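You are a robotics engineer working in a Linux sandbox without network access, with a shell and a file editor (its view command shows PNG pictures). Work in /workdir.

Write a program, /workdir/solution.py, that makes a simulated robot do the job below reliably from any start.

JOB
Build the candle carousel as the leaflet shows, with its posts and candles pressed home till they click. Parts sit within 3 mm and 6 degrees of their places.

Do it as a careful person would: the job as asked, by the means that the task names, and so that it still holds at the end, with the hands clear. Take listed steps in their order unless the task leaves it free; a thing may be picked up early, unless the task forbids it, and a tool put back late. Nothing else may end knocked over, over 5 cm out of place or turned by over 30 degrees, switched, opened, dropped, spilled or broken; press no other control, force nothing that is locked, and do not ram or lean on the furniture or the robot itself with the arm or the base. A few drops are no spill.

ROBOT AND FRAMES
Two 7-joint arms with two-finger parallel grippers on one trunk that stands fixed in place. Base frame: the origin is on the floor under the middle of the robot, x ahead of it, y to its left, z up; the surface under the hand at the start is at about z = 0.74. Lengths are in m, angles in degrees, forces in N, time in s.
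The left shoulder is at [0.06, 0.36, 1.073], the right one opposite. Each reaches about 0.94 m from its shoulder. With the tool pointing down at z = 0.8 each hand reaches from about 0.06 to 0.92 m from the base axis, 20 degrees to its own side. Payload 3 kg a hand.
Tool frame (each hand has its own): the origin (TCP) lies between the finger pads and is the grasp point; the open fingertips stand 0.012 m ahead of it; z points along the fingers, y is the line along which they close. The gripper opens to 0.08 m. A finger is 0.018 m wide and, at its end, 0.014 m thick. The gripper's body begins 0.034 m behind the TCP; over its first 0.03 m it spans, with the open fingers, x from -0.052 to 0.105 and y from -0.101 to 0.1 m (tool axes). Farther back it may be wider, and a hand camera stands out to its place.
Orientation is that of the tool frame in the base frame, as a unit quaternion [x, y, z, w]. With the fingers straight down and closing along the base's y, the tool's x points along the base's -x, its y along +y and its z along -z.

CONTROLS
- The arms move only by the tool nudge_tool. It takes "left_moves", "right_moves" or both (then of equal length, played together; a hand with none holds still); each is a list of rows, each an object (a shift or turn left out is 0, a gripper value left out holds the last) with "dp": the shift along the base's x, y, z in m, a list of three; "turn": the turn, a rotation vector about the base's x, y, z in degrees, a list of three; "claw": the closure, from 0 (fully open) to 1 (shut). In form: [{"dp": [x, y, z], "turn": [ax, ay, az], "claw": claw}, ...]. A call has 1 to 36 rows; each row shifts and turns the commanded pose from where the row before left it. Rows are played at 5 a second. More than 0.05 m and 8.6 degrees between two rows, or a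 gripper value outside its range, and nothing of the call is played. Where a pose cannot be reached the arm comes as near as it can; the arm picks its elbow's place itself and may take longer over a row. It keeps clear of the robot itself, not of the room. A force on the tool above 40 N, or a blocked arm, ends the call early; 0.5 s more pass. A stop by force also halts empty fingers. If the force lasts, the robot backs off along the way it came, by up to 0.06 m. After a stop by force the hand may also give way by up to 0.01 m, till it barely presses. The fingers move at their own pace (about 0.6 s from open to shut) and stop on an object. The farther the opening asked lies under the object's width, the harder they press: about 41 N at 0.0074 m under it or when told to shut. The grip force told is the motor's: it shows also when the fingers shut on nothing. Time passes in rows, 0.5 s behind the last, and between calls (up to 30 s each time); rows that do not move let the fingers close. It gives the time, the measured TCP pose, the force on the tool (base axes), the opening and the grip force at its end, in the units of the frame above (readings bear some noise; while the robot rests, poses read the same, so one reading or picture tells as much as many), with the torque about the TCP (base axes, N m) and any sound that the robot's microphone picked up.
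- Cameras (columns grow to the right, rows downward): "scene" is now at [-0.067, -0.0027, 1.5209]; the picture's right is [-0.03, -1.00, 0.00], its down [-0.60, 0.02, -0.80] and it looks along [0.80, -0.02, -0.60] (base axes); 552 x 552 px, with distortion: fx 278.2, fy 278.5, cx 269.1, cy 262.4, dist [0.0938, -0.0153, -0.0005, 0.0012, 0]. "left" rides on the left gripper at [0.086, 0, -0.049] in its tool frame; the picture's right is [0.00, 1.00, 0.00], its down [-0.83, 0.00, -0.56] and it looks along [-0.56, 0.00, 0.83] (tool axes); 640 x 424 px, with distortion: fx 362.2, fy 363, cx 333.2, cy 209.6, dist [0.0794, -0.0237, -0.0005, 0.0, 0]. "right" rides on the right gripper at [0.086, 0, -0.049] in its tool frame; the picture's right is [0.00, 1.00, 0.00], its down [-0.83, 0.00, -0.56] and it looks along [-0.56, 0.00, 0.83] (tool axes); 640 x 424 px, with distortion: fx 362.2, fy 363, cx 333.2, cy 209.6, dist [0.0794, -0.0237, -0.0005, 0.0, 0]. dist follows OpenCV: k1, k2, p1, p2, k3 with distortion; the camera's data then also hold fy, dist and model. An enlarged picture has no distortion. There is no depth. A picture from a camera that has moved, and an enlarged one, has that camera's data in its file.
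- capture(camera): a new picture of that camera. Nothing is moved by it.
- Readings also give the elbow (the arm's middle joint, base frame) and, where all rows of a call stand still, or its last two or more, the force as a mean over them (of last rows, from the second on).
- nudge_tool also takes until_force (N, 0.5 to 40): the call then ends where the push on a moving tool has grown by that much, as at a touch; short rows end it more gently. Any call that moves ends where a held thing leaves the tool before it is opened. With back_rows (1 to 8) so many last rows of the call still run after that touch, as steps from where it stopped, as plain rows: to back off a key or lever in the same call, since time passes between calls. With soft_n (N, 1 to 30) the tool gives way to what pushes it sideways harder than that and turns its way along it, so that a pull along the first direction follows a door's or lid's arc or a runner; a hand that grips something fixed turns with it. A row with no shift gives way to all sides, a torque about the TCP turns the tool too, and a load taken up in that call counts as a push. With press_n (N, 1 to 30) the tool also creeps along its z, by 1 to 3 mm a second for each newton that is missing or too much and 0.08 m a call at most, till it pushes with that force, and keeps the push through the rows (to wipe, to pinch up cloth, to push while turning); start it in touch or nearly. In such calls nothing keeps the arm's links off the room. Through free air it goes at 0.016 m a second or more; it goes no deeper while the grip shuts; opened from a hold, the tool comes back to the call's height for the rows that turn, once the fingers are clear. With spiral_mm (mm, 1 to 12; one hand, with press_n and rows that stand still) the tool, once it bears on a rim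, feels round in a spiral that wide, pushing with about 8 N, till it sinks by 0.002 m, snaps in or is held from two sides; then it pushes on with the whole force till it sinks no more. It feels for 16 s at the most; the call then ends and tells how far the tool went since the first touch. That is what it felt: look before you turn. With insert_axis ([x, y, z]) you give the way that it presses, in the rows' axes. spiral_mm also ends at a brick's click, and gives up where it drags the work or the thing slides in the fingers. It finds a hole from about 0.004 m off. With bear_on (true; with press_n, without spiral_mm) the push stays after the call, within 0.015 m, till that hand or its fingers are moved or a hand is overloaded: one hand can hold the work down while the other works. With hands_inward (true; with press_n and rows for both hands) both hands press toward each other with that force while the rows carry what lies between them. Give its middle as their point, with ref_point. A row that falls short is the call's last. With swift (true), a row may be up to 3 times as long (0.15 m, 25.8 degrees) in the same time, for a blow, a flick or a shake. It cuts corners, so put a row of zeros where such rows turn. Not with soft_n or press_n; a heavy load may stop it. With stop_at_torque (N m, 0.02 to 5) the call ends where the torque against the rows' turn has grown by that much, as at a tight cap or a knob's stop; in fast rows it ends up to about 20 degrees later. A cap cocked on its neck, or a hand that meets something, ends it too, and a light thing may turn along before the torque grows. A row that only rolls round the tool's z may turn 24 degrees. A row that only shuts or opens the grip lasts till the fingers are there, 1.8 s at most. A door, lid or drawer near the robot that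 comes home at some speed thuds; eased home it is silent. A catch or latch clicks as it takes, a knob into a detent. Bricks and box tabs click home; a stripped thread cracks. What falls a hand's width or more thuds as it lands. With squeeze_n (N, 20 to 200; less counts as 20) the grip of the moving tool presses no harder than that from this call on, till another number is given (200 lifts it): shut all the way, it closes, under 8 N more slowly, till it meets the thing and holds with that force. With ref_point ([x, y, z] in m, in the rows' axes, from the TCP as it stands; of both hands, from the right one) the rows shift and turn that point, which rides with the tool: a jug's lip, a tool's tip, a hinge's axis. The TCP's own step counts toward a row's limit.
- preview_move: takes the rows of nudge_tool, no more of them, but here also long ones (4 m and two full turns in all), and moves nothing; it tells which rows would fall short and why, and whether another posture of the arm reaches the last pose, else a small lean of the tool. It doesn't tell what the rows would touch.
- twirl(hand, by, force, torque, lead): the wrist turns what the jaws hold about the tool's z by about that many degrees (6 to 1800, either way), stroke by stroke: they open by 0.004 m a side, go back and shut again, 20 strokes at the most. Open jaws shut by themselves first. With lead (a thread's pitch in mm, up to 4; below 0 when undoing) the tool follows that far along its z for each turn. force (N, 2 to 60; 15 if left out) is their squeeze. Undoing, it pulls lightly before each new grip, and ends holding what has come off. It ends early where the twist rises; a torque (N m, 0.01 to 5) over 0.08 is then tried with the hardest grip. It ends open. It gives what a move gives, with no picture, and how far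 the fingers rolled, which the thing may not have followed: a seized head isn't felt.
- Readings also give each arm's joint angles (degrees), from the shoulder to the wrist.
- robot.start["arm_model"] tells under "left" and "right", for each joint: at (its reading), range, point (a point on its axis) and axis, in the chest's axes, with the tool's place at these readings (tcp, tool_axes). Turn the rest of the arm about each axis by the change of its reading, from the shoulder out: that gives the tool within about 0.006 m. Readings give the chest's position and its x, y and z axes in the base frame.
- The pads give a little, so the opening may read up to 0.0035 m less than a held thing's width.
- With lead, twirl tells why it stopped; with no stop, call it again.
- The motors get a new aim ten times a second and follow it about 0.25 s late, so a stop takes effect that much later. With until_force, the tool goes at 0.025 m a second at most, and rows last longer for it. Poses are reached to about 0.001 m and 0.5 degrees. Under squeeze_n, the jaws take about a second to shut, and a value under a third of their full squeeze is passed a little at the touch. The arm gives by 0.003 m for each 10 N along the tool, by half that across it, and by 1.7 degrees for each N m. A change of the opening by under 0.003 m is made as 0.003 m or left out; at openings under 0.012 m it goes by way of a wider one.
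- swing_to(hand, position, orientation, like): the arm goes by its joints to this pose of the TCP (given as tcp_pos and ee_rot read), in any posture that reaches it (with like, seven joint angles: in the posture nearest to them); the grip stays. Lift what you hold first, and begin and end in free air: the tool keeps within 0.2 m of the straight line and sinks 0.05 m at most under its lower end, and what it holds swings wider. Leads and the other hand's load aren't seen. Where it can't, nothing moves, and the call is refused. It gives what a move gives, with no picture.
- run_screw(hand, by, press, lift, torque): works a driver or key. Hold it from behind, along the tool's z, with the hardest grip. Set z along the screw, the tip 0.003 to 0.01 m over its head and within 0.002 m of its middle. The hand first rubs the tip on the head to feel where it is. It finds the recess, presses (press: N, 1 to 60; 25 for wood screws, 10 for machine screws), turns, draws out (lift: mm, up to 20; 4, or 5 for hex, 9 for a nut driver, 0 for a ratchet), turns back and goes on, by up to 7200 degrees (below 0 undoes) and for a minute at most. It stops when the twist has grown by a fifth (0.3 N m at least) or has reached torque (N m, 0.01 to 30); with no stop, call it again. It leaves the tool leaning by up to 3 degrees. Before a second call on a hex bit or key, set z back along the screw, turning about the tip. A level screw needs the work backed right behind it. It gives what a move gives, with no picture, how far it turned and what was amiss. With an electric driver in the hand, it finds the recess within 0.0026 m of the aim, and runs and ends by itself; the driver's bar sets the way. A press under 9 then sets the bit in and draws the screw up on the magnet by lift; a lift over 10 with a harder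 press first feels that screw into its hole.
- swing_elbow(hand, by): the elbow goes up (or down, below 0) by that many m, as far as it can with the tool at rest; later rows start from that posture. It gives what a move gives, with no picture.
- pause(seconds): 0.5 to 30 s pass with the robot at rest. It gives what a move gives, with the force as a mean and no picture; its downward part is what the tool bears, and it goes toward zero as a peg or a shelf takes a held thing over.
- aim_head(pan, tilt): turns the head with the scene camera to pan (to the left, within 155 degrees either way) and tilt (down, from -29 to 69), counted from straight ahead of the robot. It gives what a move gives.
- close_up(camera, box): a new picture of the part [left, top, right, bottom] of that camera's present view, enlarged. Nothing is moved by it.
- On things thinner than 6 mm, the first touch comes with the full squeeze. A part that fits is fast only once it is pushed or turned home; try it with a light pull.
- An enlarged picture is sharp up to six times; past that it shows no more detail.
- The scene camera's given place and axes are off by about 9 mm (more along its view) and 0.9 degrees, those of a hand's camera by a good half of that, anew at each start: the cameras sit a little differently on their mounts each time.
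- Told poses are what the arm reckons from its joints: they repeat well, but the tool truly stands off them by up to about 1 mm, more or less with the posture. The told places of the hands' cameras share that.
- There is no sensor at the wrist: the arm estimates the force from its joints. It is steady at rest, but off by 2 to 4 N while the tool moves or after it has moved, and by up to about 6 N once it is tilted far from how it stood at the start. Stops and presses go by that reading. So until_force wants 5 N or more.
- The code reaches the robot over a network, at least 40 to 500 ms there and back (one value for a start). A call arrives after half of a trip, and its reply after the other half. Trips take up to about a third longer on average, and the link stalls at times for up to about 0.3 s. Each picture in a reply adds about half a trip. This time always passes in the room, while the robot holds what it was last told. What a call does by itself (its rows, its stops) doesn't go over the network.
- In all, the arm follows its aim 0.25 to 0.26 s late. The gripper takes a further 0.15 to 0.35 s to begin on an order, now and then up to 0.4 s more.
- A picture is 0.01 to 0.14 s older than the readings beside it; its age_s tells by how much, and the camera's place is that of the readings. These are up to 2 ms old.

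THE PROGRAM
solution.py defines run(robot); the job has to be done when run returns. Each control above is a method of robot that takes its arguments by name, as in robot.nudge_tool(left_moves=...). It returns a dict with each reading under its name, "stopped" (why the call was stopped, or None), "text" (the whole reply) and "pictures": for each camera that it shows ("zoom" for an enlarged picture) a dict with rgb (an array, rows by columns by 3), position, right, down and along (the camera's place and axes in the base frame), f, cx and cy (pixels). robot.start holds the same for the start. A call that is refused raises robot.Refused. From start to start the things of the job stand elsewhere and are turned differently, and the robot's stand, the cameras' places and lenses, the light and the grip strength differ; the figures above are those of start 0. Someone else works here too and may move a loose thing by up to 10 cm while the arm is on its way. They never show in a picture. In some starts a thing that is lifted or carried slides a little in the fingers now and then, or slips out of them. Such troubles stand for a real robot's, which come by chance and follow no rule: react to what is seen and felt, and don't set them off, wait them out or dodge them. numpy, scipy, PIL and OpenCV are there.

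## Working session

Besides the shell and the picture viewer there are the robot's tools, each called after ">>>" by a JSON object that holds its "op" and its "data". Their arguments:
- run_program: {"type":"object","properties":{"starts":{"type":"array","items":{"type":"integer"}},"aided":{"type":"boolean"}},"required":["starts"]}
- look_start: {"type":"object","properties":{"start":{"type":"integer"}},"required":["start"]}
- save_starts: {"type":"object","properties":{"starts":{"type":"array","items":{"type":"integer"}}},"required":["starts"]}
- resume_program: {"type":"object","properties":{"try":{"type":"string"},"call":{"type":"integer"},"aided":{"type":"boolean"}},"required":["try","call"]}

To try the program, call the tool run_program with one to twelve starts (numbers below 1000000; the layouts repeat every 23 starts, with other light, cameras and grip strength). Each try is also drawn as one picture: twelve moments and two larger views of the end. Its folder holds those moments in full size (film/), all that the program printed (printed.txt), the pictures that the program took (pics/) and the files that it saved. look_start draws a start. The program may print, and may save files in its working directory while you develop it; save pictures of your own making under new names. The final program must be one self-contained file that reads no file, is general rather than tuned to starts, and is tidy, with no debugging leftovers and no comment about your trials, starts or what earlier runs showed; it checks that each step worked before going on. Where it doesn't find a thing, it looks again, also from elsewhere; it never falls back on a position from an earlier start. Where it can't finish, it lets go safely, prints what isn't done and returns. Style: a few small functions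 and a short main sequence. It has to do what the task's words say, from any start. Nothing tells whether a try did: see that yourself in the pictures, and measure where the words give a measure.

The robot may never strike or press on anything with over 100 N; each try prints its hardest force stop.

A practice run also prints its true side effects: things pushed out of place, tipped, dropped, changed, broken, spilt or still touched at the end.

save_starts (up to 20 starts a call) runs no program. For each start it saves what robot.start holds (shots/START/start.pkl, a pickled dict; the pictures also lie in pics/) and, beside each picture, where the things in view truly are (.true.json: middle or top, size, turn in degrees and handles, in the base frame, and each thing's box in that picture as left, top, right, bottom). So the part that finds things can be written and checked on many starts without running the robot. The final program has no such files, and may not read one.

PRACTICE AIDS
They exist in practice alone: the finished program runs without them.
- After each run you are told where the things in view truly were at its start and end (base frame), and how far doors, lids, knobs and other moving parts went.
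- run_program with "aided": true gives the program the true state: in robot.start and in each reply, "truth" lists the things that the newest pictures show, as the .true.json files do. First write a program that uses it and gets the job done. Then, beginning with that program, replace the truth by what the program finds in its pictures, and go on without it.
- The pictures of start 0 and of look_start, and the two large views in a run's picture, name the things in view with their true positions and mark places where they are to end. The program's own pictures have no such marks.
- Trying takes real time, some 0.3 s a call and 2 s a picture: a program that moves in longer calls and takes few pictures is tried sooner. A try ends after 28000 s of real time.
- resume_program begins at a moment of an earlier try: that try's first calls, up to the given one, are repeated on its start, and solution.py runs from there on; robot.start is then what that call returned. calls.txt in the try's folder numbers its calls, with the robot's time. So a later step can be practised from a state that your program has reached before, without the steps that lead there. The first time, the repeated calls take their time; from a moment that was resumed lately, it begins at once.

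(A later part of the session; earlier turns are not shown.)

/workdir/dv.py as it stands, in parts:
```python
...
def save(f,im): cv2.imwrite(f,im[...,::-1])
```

```bash
cd /workdir; cat > /tmp/sheet.py <<'E'
import sys
from PIL import Image, ImageDraw
out=sys.argv[1]; items=sys.argv[2:]
W,H=480,318; C=4
R=(len(items)+C-1)//C
S=Image.new('RGB',(W*C,H*R))
for i,it in enumerate(items):
    s,n=it.split(':')
    im=Image.open(f'/workdir/runs/042_start{s}/pics/{n}.png').convert('RGB').resize((W,H))
    d=ImageDraw.Draw(im); d.rectangle([0,0,110,14],fill='black'); d.text((2,2),it,fill='yellow')
    S.paste(im,((i%C)*W,(i//C)*H))
S.save(out)
E
python /tmp/sheet.py /tmp/s38.png 38:466_left 38:473_left 38:480_left 38:492_left 38:497_left 38:507_left 38:513_left 38:527_left
python /tmp/sheet.py /tmp/s35.png 35:320_left 35:327_left 35:333_left 35:348_left 35:361_left 35:365_left 35:373_right 35:383_right 41:363_left 41:374_left 41:380_left 41:386_left 41:397_left 41:401_left 41:409_right 41:413_right
python /tmp/sheet.py /tmp/s44.png 44:117_left 44:128_left 44:136_left 44:148_left 44:152_left 44:161_right 44:166_right 44:178_left 45:190_left 45:202_right 45:220_left 45:233_right 45:255_right 45:273_left 45:286_right 45:301_left 45:653_right 45:668_left 45:680_right 45:690_right 45:723_right 45:737_left 45:750_right 45:760_right
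grep -n "def play" -A32 solution.py
```

```text
674:    def play(self, rows, **options):
675-        """Plays rows, and tells whether they ran to their end."""
676-        for begin in range(0, len(rows), 36):
677-            try:
678-                reply = self.robot.nudge_tool(**{f"{self.name}_moves": rows[begin:begin + 36]}, **options)
679-            except self.robot.Refused as refusal:
680-                raise Trouble(f"a move of the {self.name} hand was refused: {refusal}") from refusal
681-            self.read(reply)
682-            if reply["stopped"]:
683-                return False
684-        return True
685-
686-    def path(self, start, end, stride=0.035, step=7.5):
687-        """Poses from start to end; the hand turns the way round that its wrist allows."""
688-        yaw, turn = spin(start), wrapped(spin(end) - spin(start))
689-        if abs(turn) > 45:
690-            rolled = self.roll(end) - self.roll(start)
691-            turn = rolled + wrapped(turn - rolled)
692-        tilts = [(turned("z", -spin(pose)) @ pose)[:3, :3] for pose in (start, end)]
693-        swing = Rotation.from_matrix(tilts[1] @ tilts[0].T).as_rotvec()
694-        rows = 1 + int(max(apart(start, end) / stride, np.hypot(turn, np.degrees(norm(swing))) / step))
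695-        return [frame(start[:3, 3] + share * (end - start)[:3, 3]) @ turned("z", yaw + share * turn)
696-                @ frame(rotation=Rotation.from_rotvec(share * swing).as_matrix() @ tilts[0])
697-                for share in np.linspace(0, 1, rows + 1)]
698-
699-    def can_follow(self, stops):
700-        """Whether the robot's preview finds every pose on the way through these stops in reach."""
701-        poses = [self.pose]
702-        for stop in stops:
703-            poses += self.path(poses[-1], stop, stride=0.25, step=30)[1:]
704-        with suppress(self.robot.Refused):
705-            return "fall short" not in self.robot.preview_move(**{f"{self.name}_moves": rows_along(poses)})["text"]
706-        return False
```

View /tmp/s38.png

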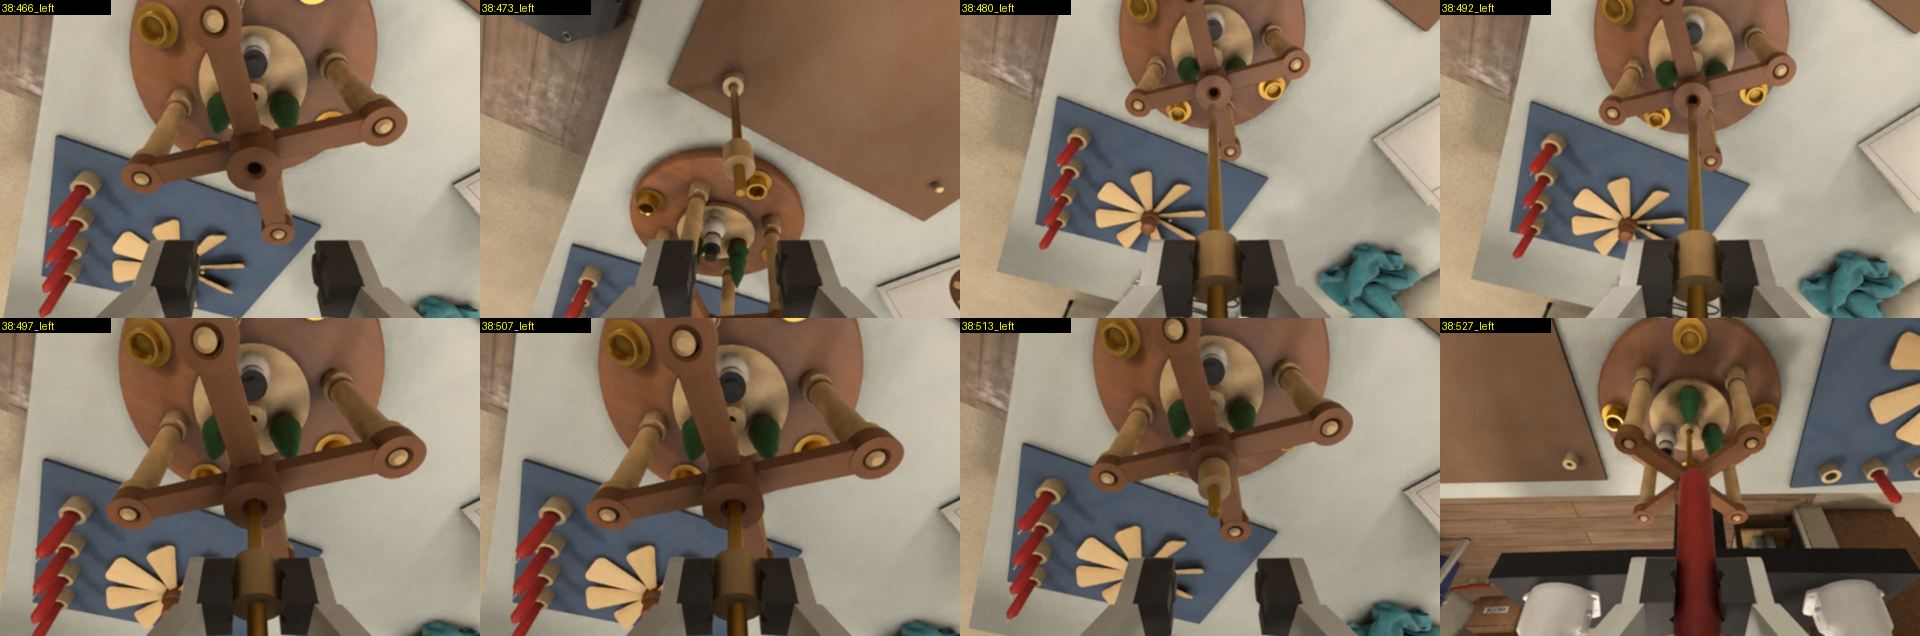

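View /tmp/s35.png

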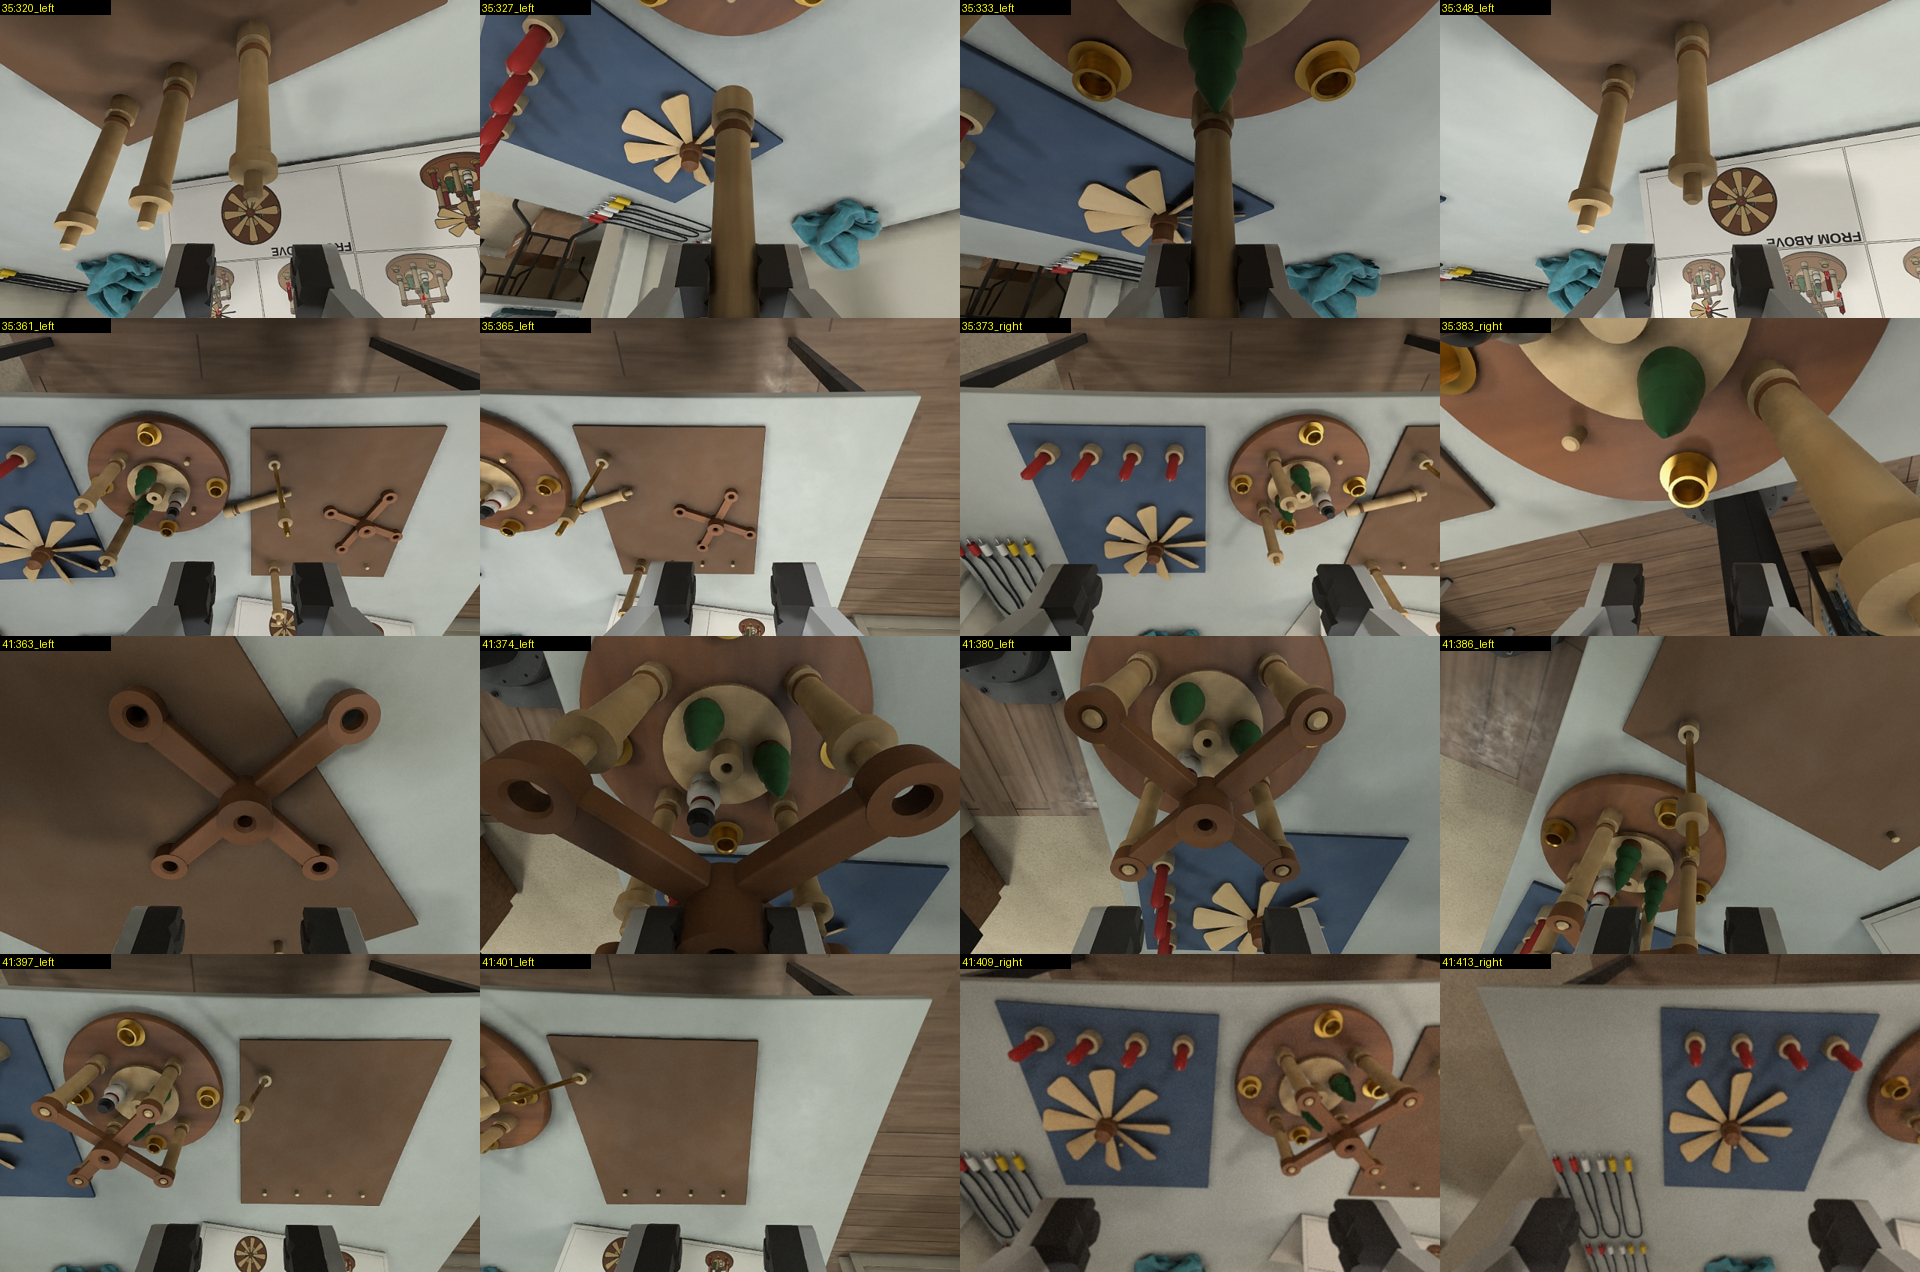

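View /tmp/s44.png

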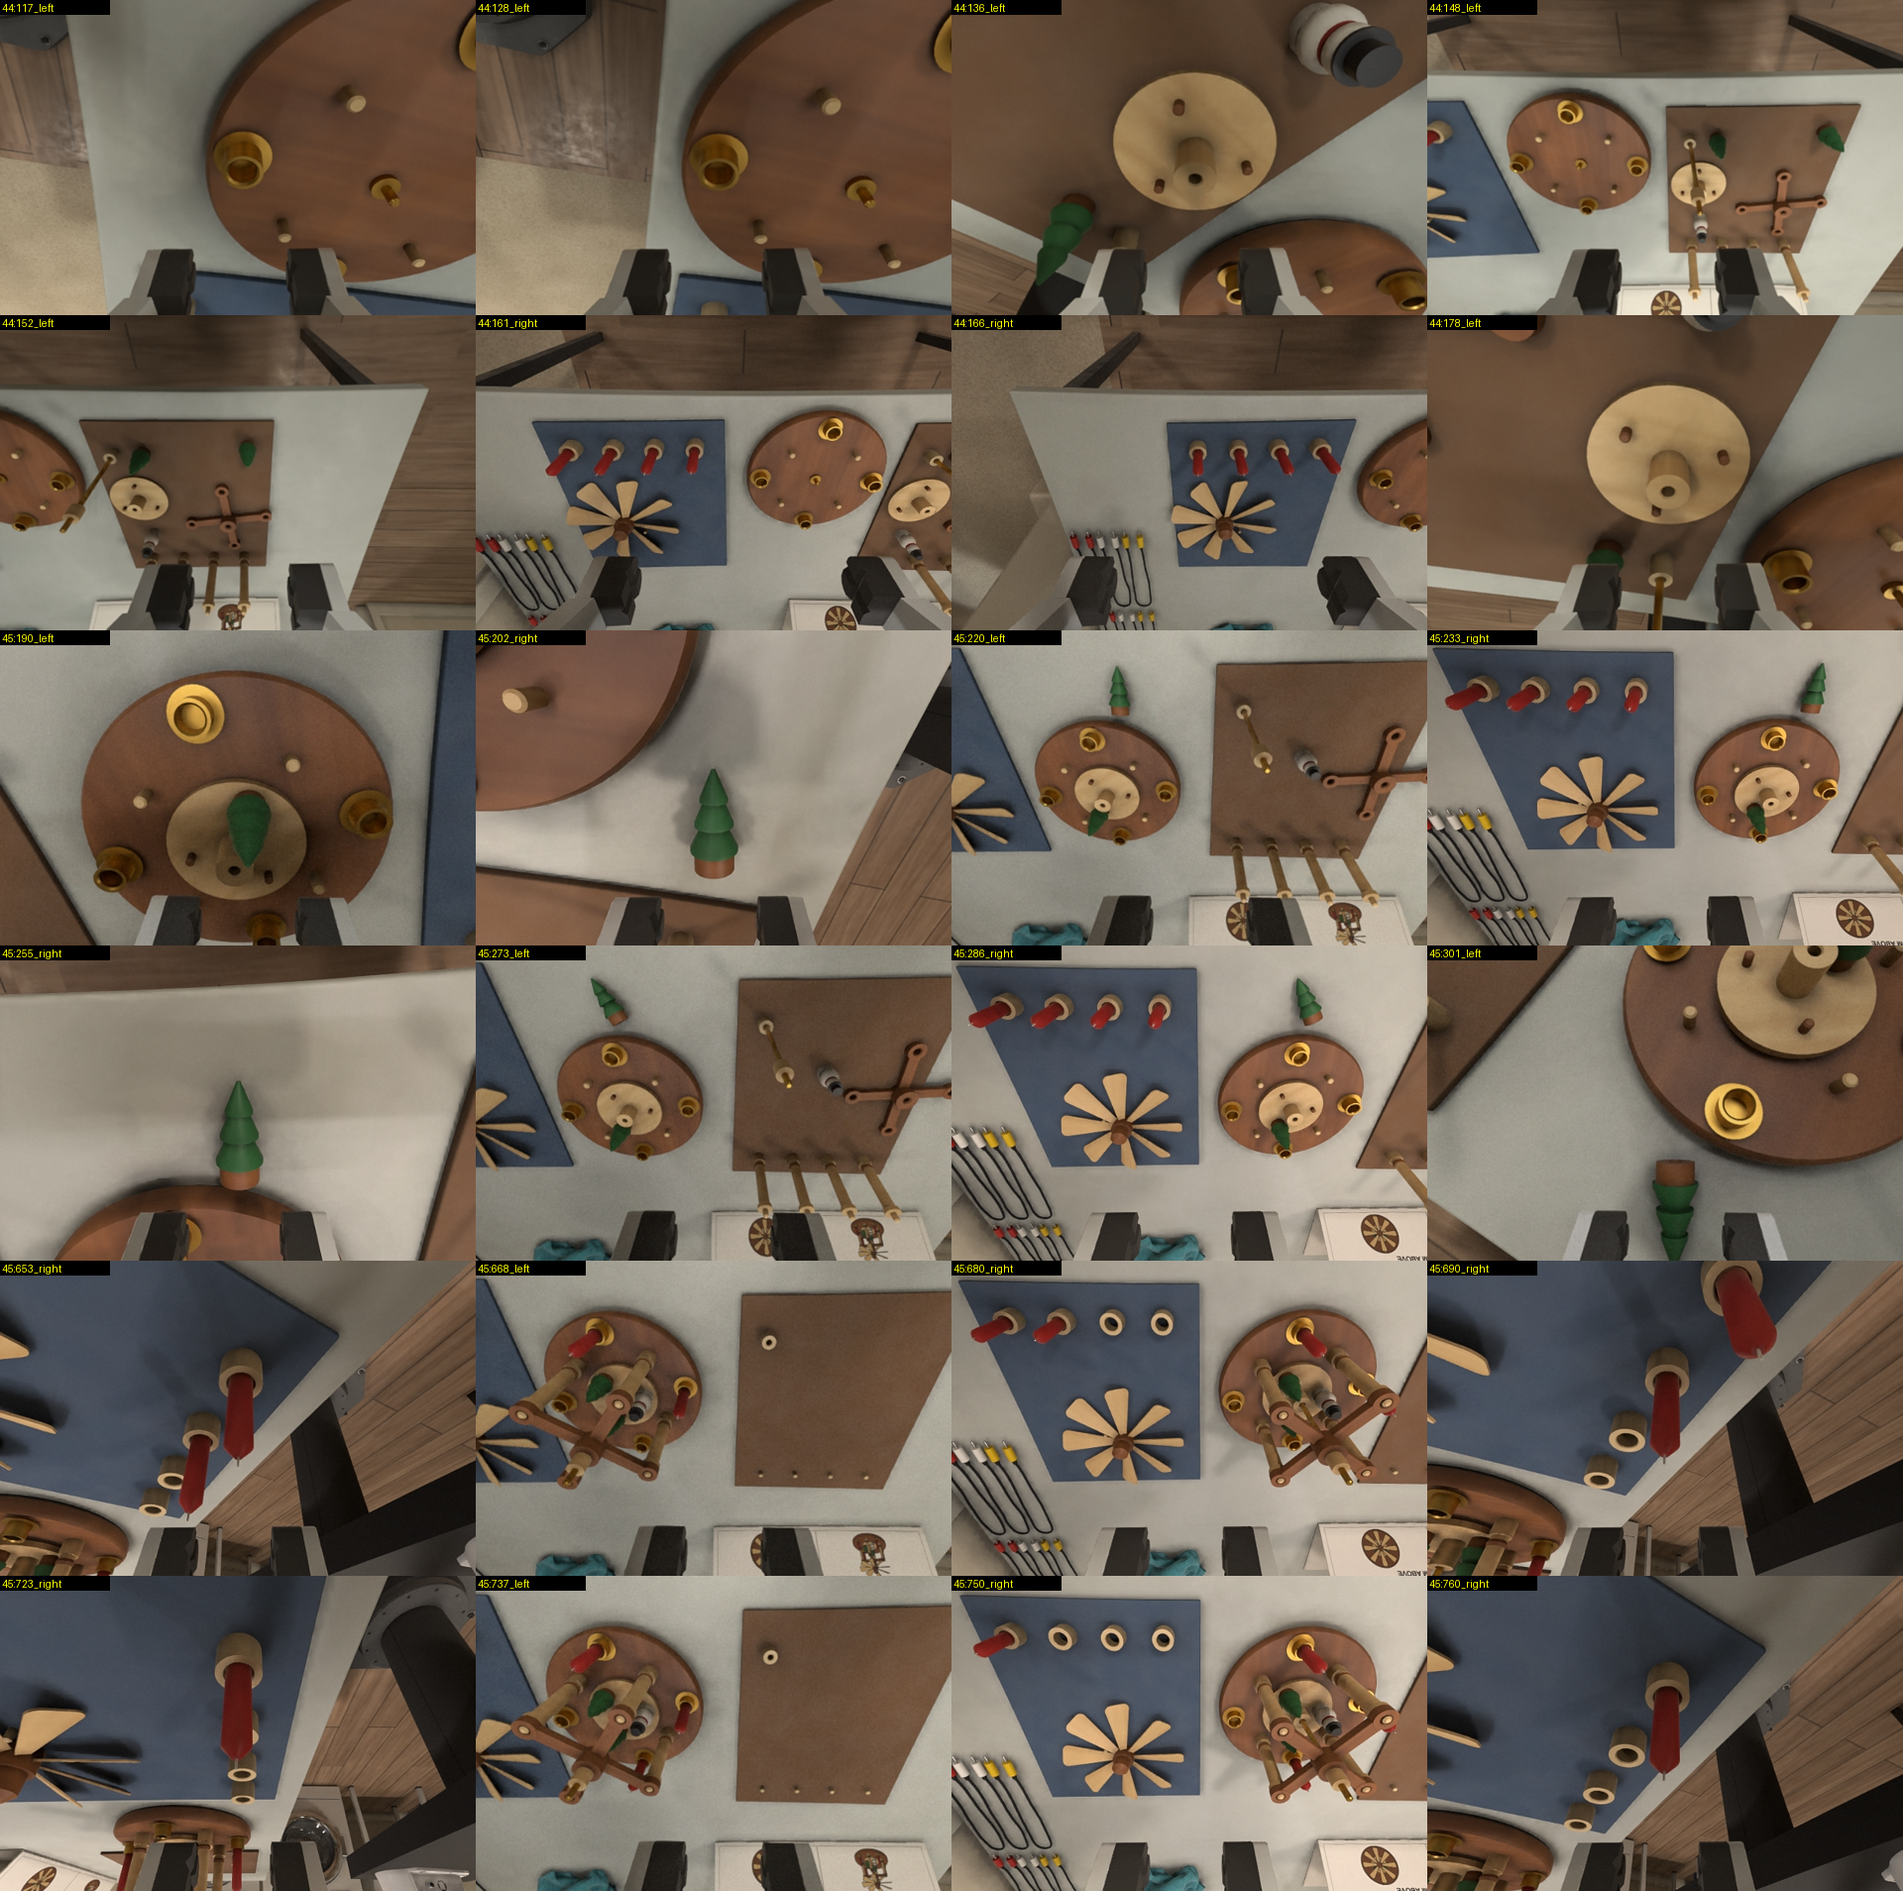

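```bash
cd /workdir; python /tmp/sheet.py /tmp/s45.png 45:096_left 45:110_right 45:121_right 45:132_right 45:301_left 45:310_left 45:312_right 45:325_left 45:338_right 45:352_left 45:362_left 45:373_right 41:088_left 41:397_left 41:448_left 41:577_left 41:582_left 41:630_right 41:647_left 41:674_left; sed -n '275,312p' runs/042_start45/calls.txt | tr '\n' ';'; echo; sed -n '358,372p' runs/042_start41/calls.txt | tr '\n' ';'
```

```text
275 664.5 s nudge_tool;276 665.6 s swing_to;277 666.8 s nudge_tool;278 670.2 s nudge_tool;279 671.7 s nudge_tool;280 673.0 s nudge_tool;281 674.4 s nudge_tool;282 677.5 s nudge_tool;283 678.7 s nudge_tool;284 680.0 s nudge_tool;285 680.4 s capture;286 682.9 s nudge_tool;287 684.1 s nudge_tool;288 685.4 s nudge_tool;289 685.9 s capture;290 687.2 s nudge_tool;291 690.5 s nudge_tool;292 692.2 s swing_to;293 693.2 s nudge_tool;294 697.1 s nudge_tool;295 698.4 s nudge_tool;296 699.7 s nudge_tool;297 700.1 s capture;298 702.6 s nudge_tool;299 703.9 s nudge_tool;300 705.1 s nudge_tool;301 705.5 s capture;302 721.4 s nudge_tool;303 722.6 s nudge_tool;304 725.5 s nudge_tool;305 726.7 s swing_to;306 727.8 s nudge_tool;307 733.4 s nudge_tool;308 738.0 s nudge_tool;309 739.4 s nudge_tool;310 739.8 s capture;311 741.2 s nudge_tool;312 744.1 s nudge_tool;
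358 606.9 s nudge_tool;359 607.7 s nudge_tool;360 608.7 s nudge_tool;361 608.8 s capture;362 609.6 s nudge_tool;363 612.8 s nudge_tool;364 613.7 s swing_to;365 614.5 s nudge_tool;366 618.3 s nudge_tool;367 619.1 s nudge_tool;368 620.1 s nudge_tool;369 620.2 s capture;370 622.3 s nudge_tool;371 623.1 s nudge_tool;372 624.1 s nudge_tool;
```

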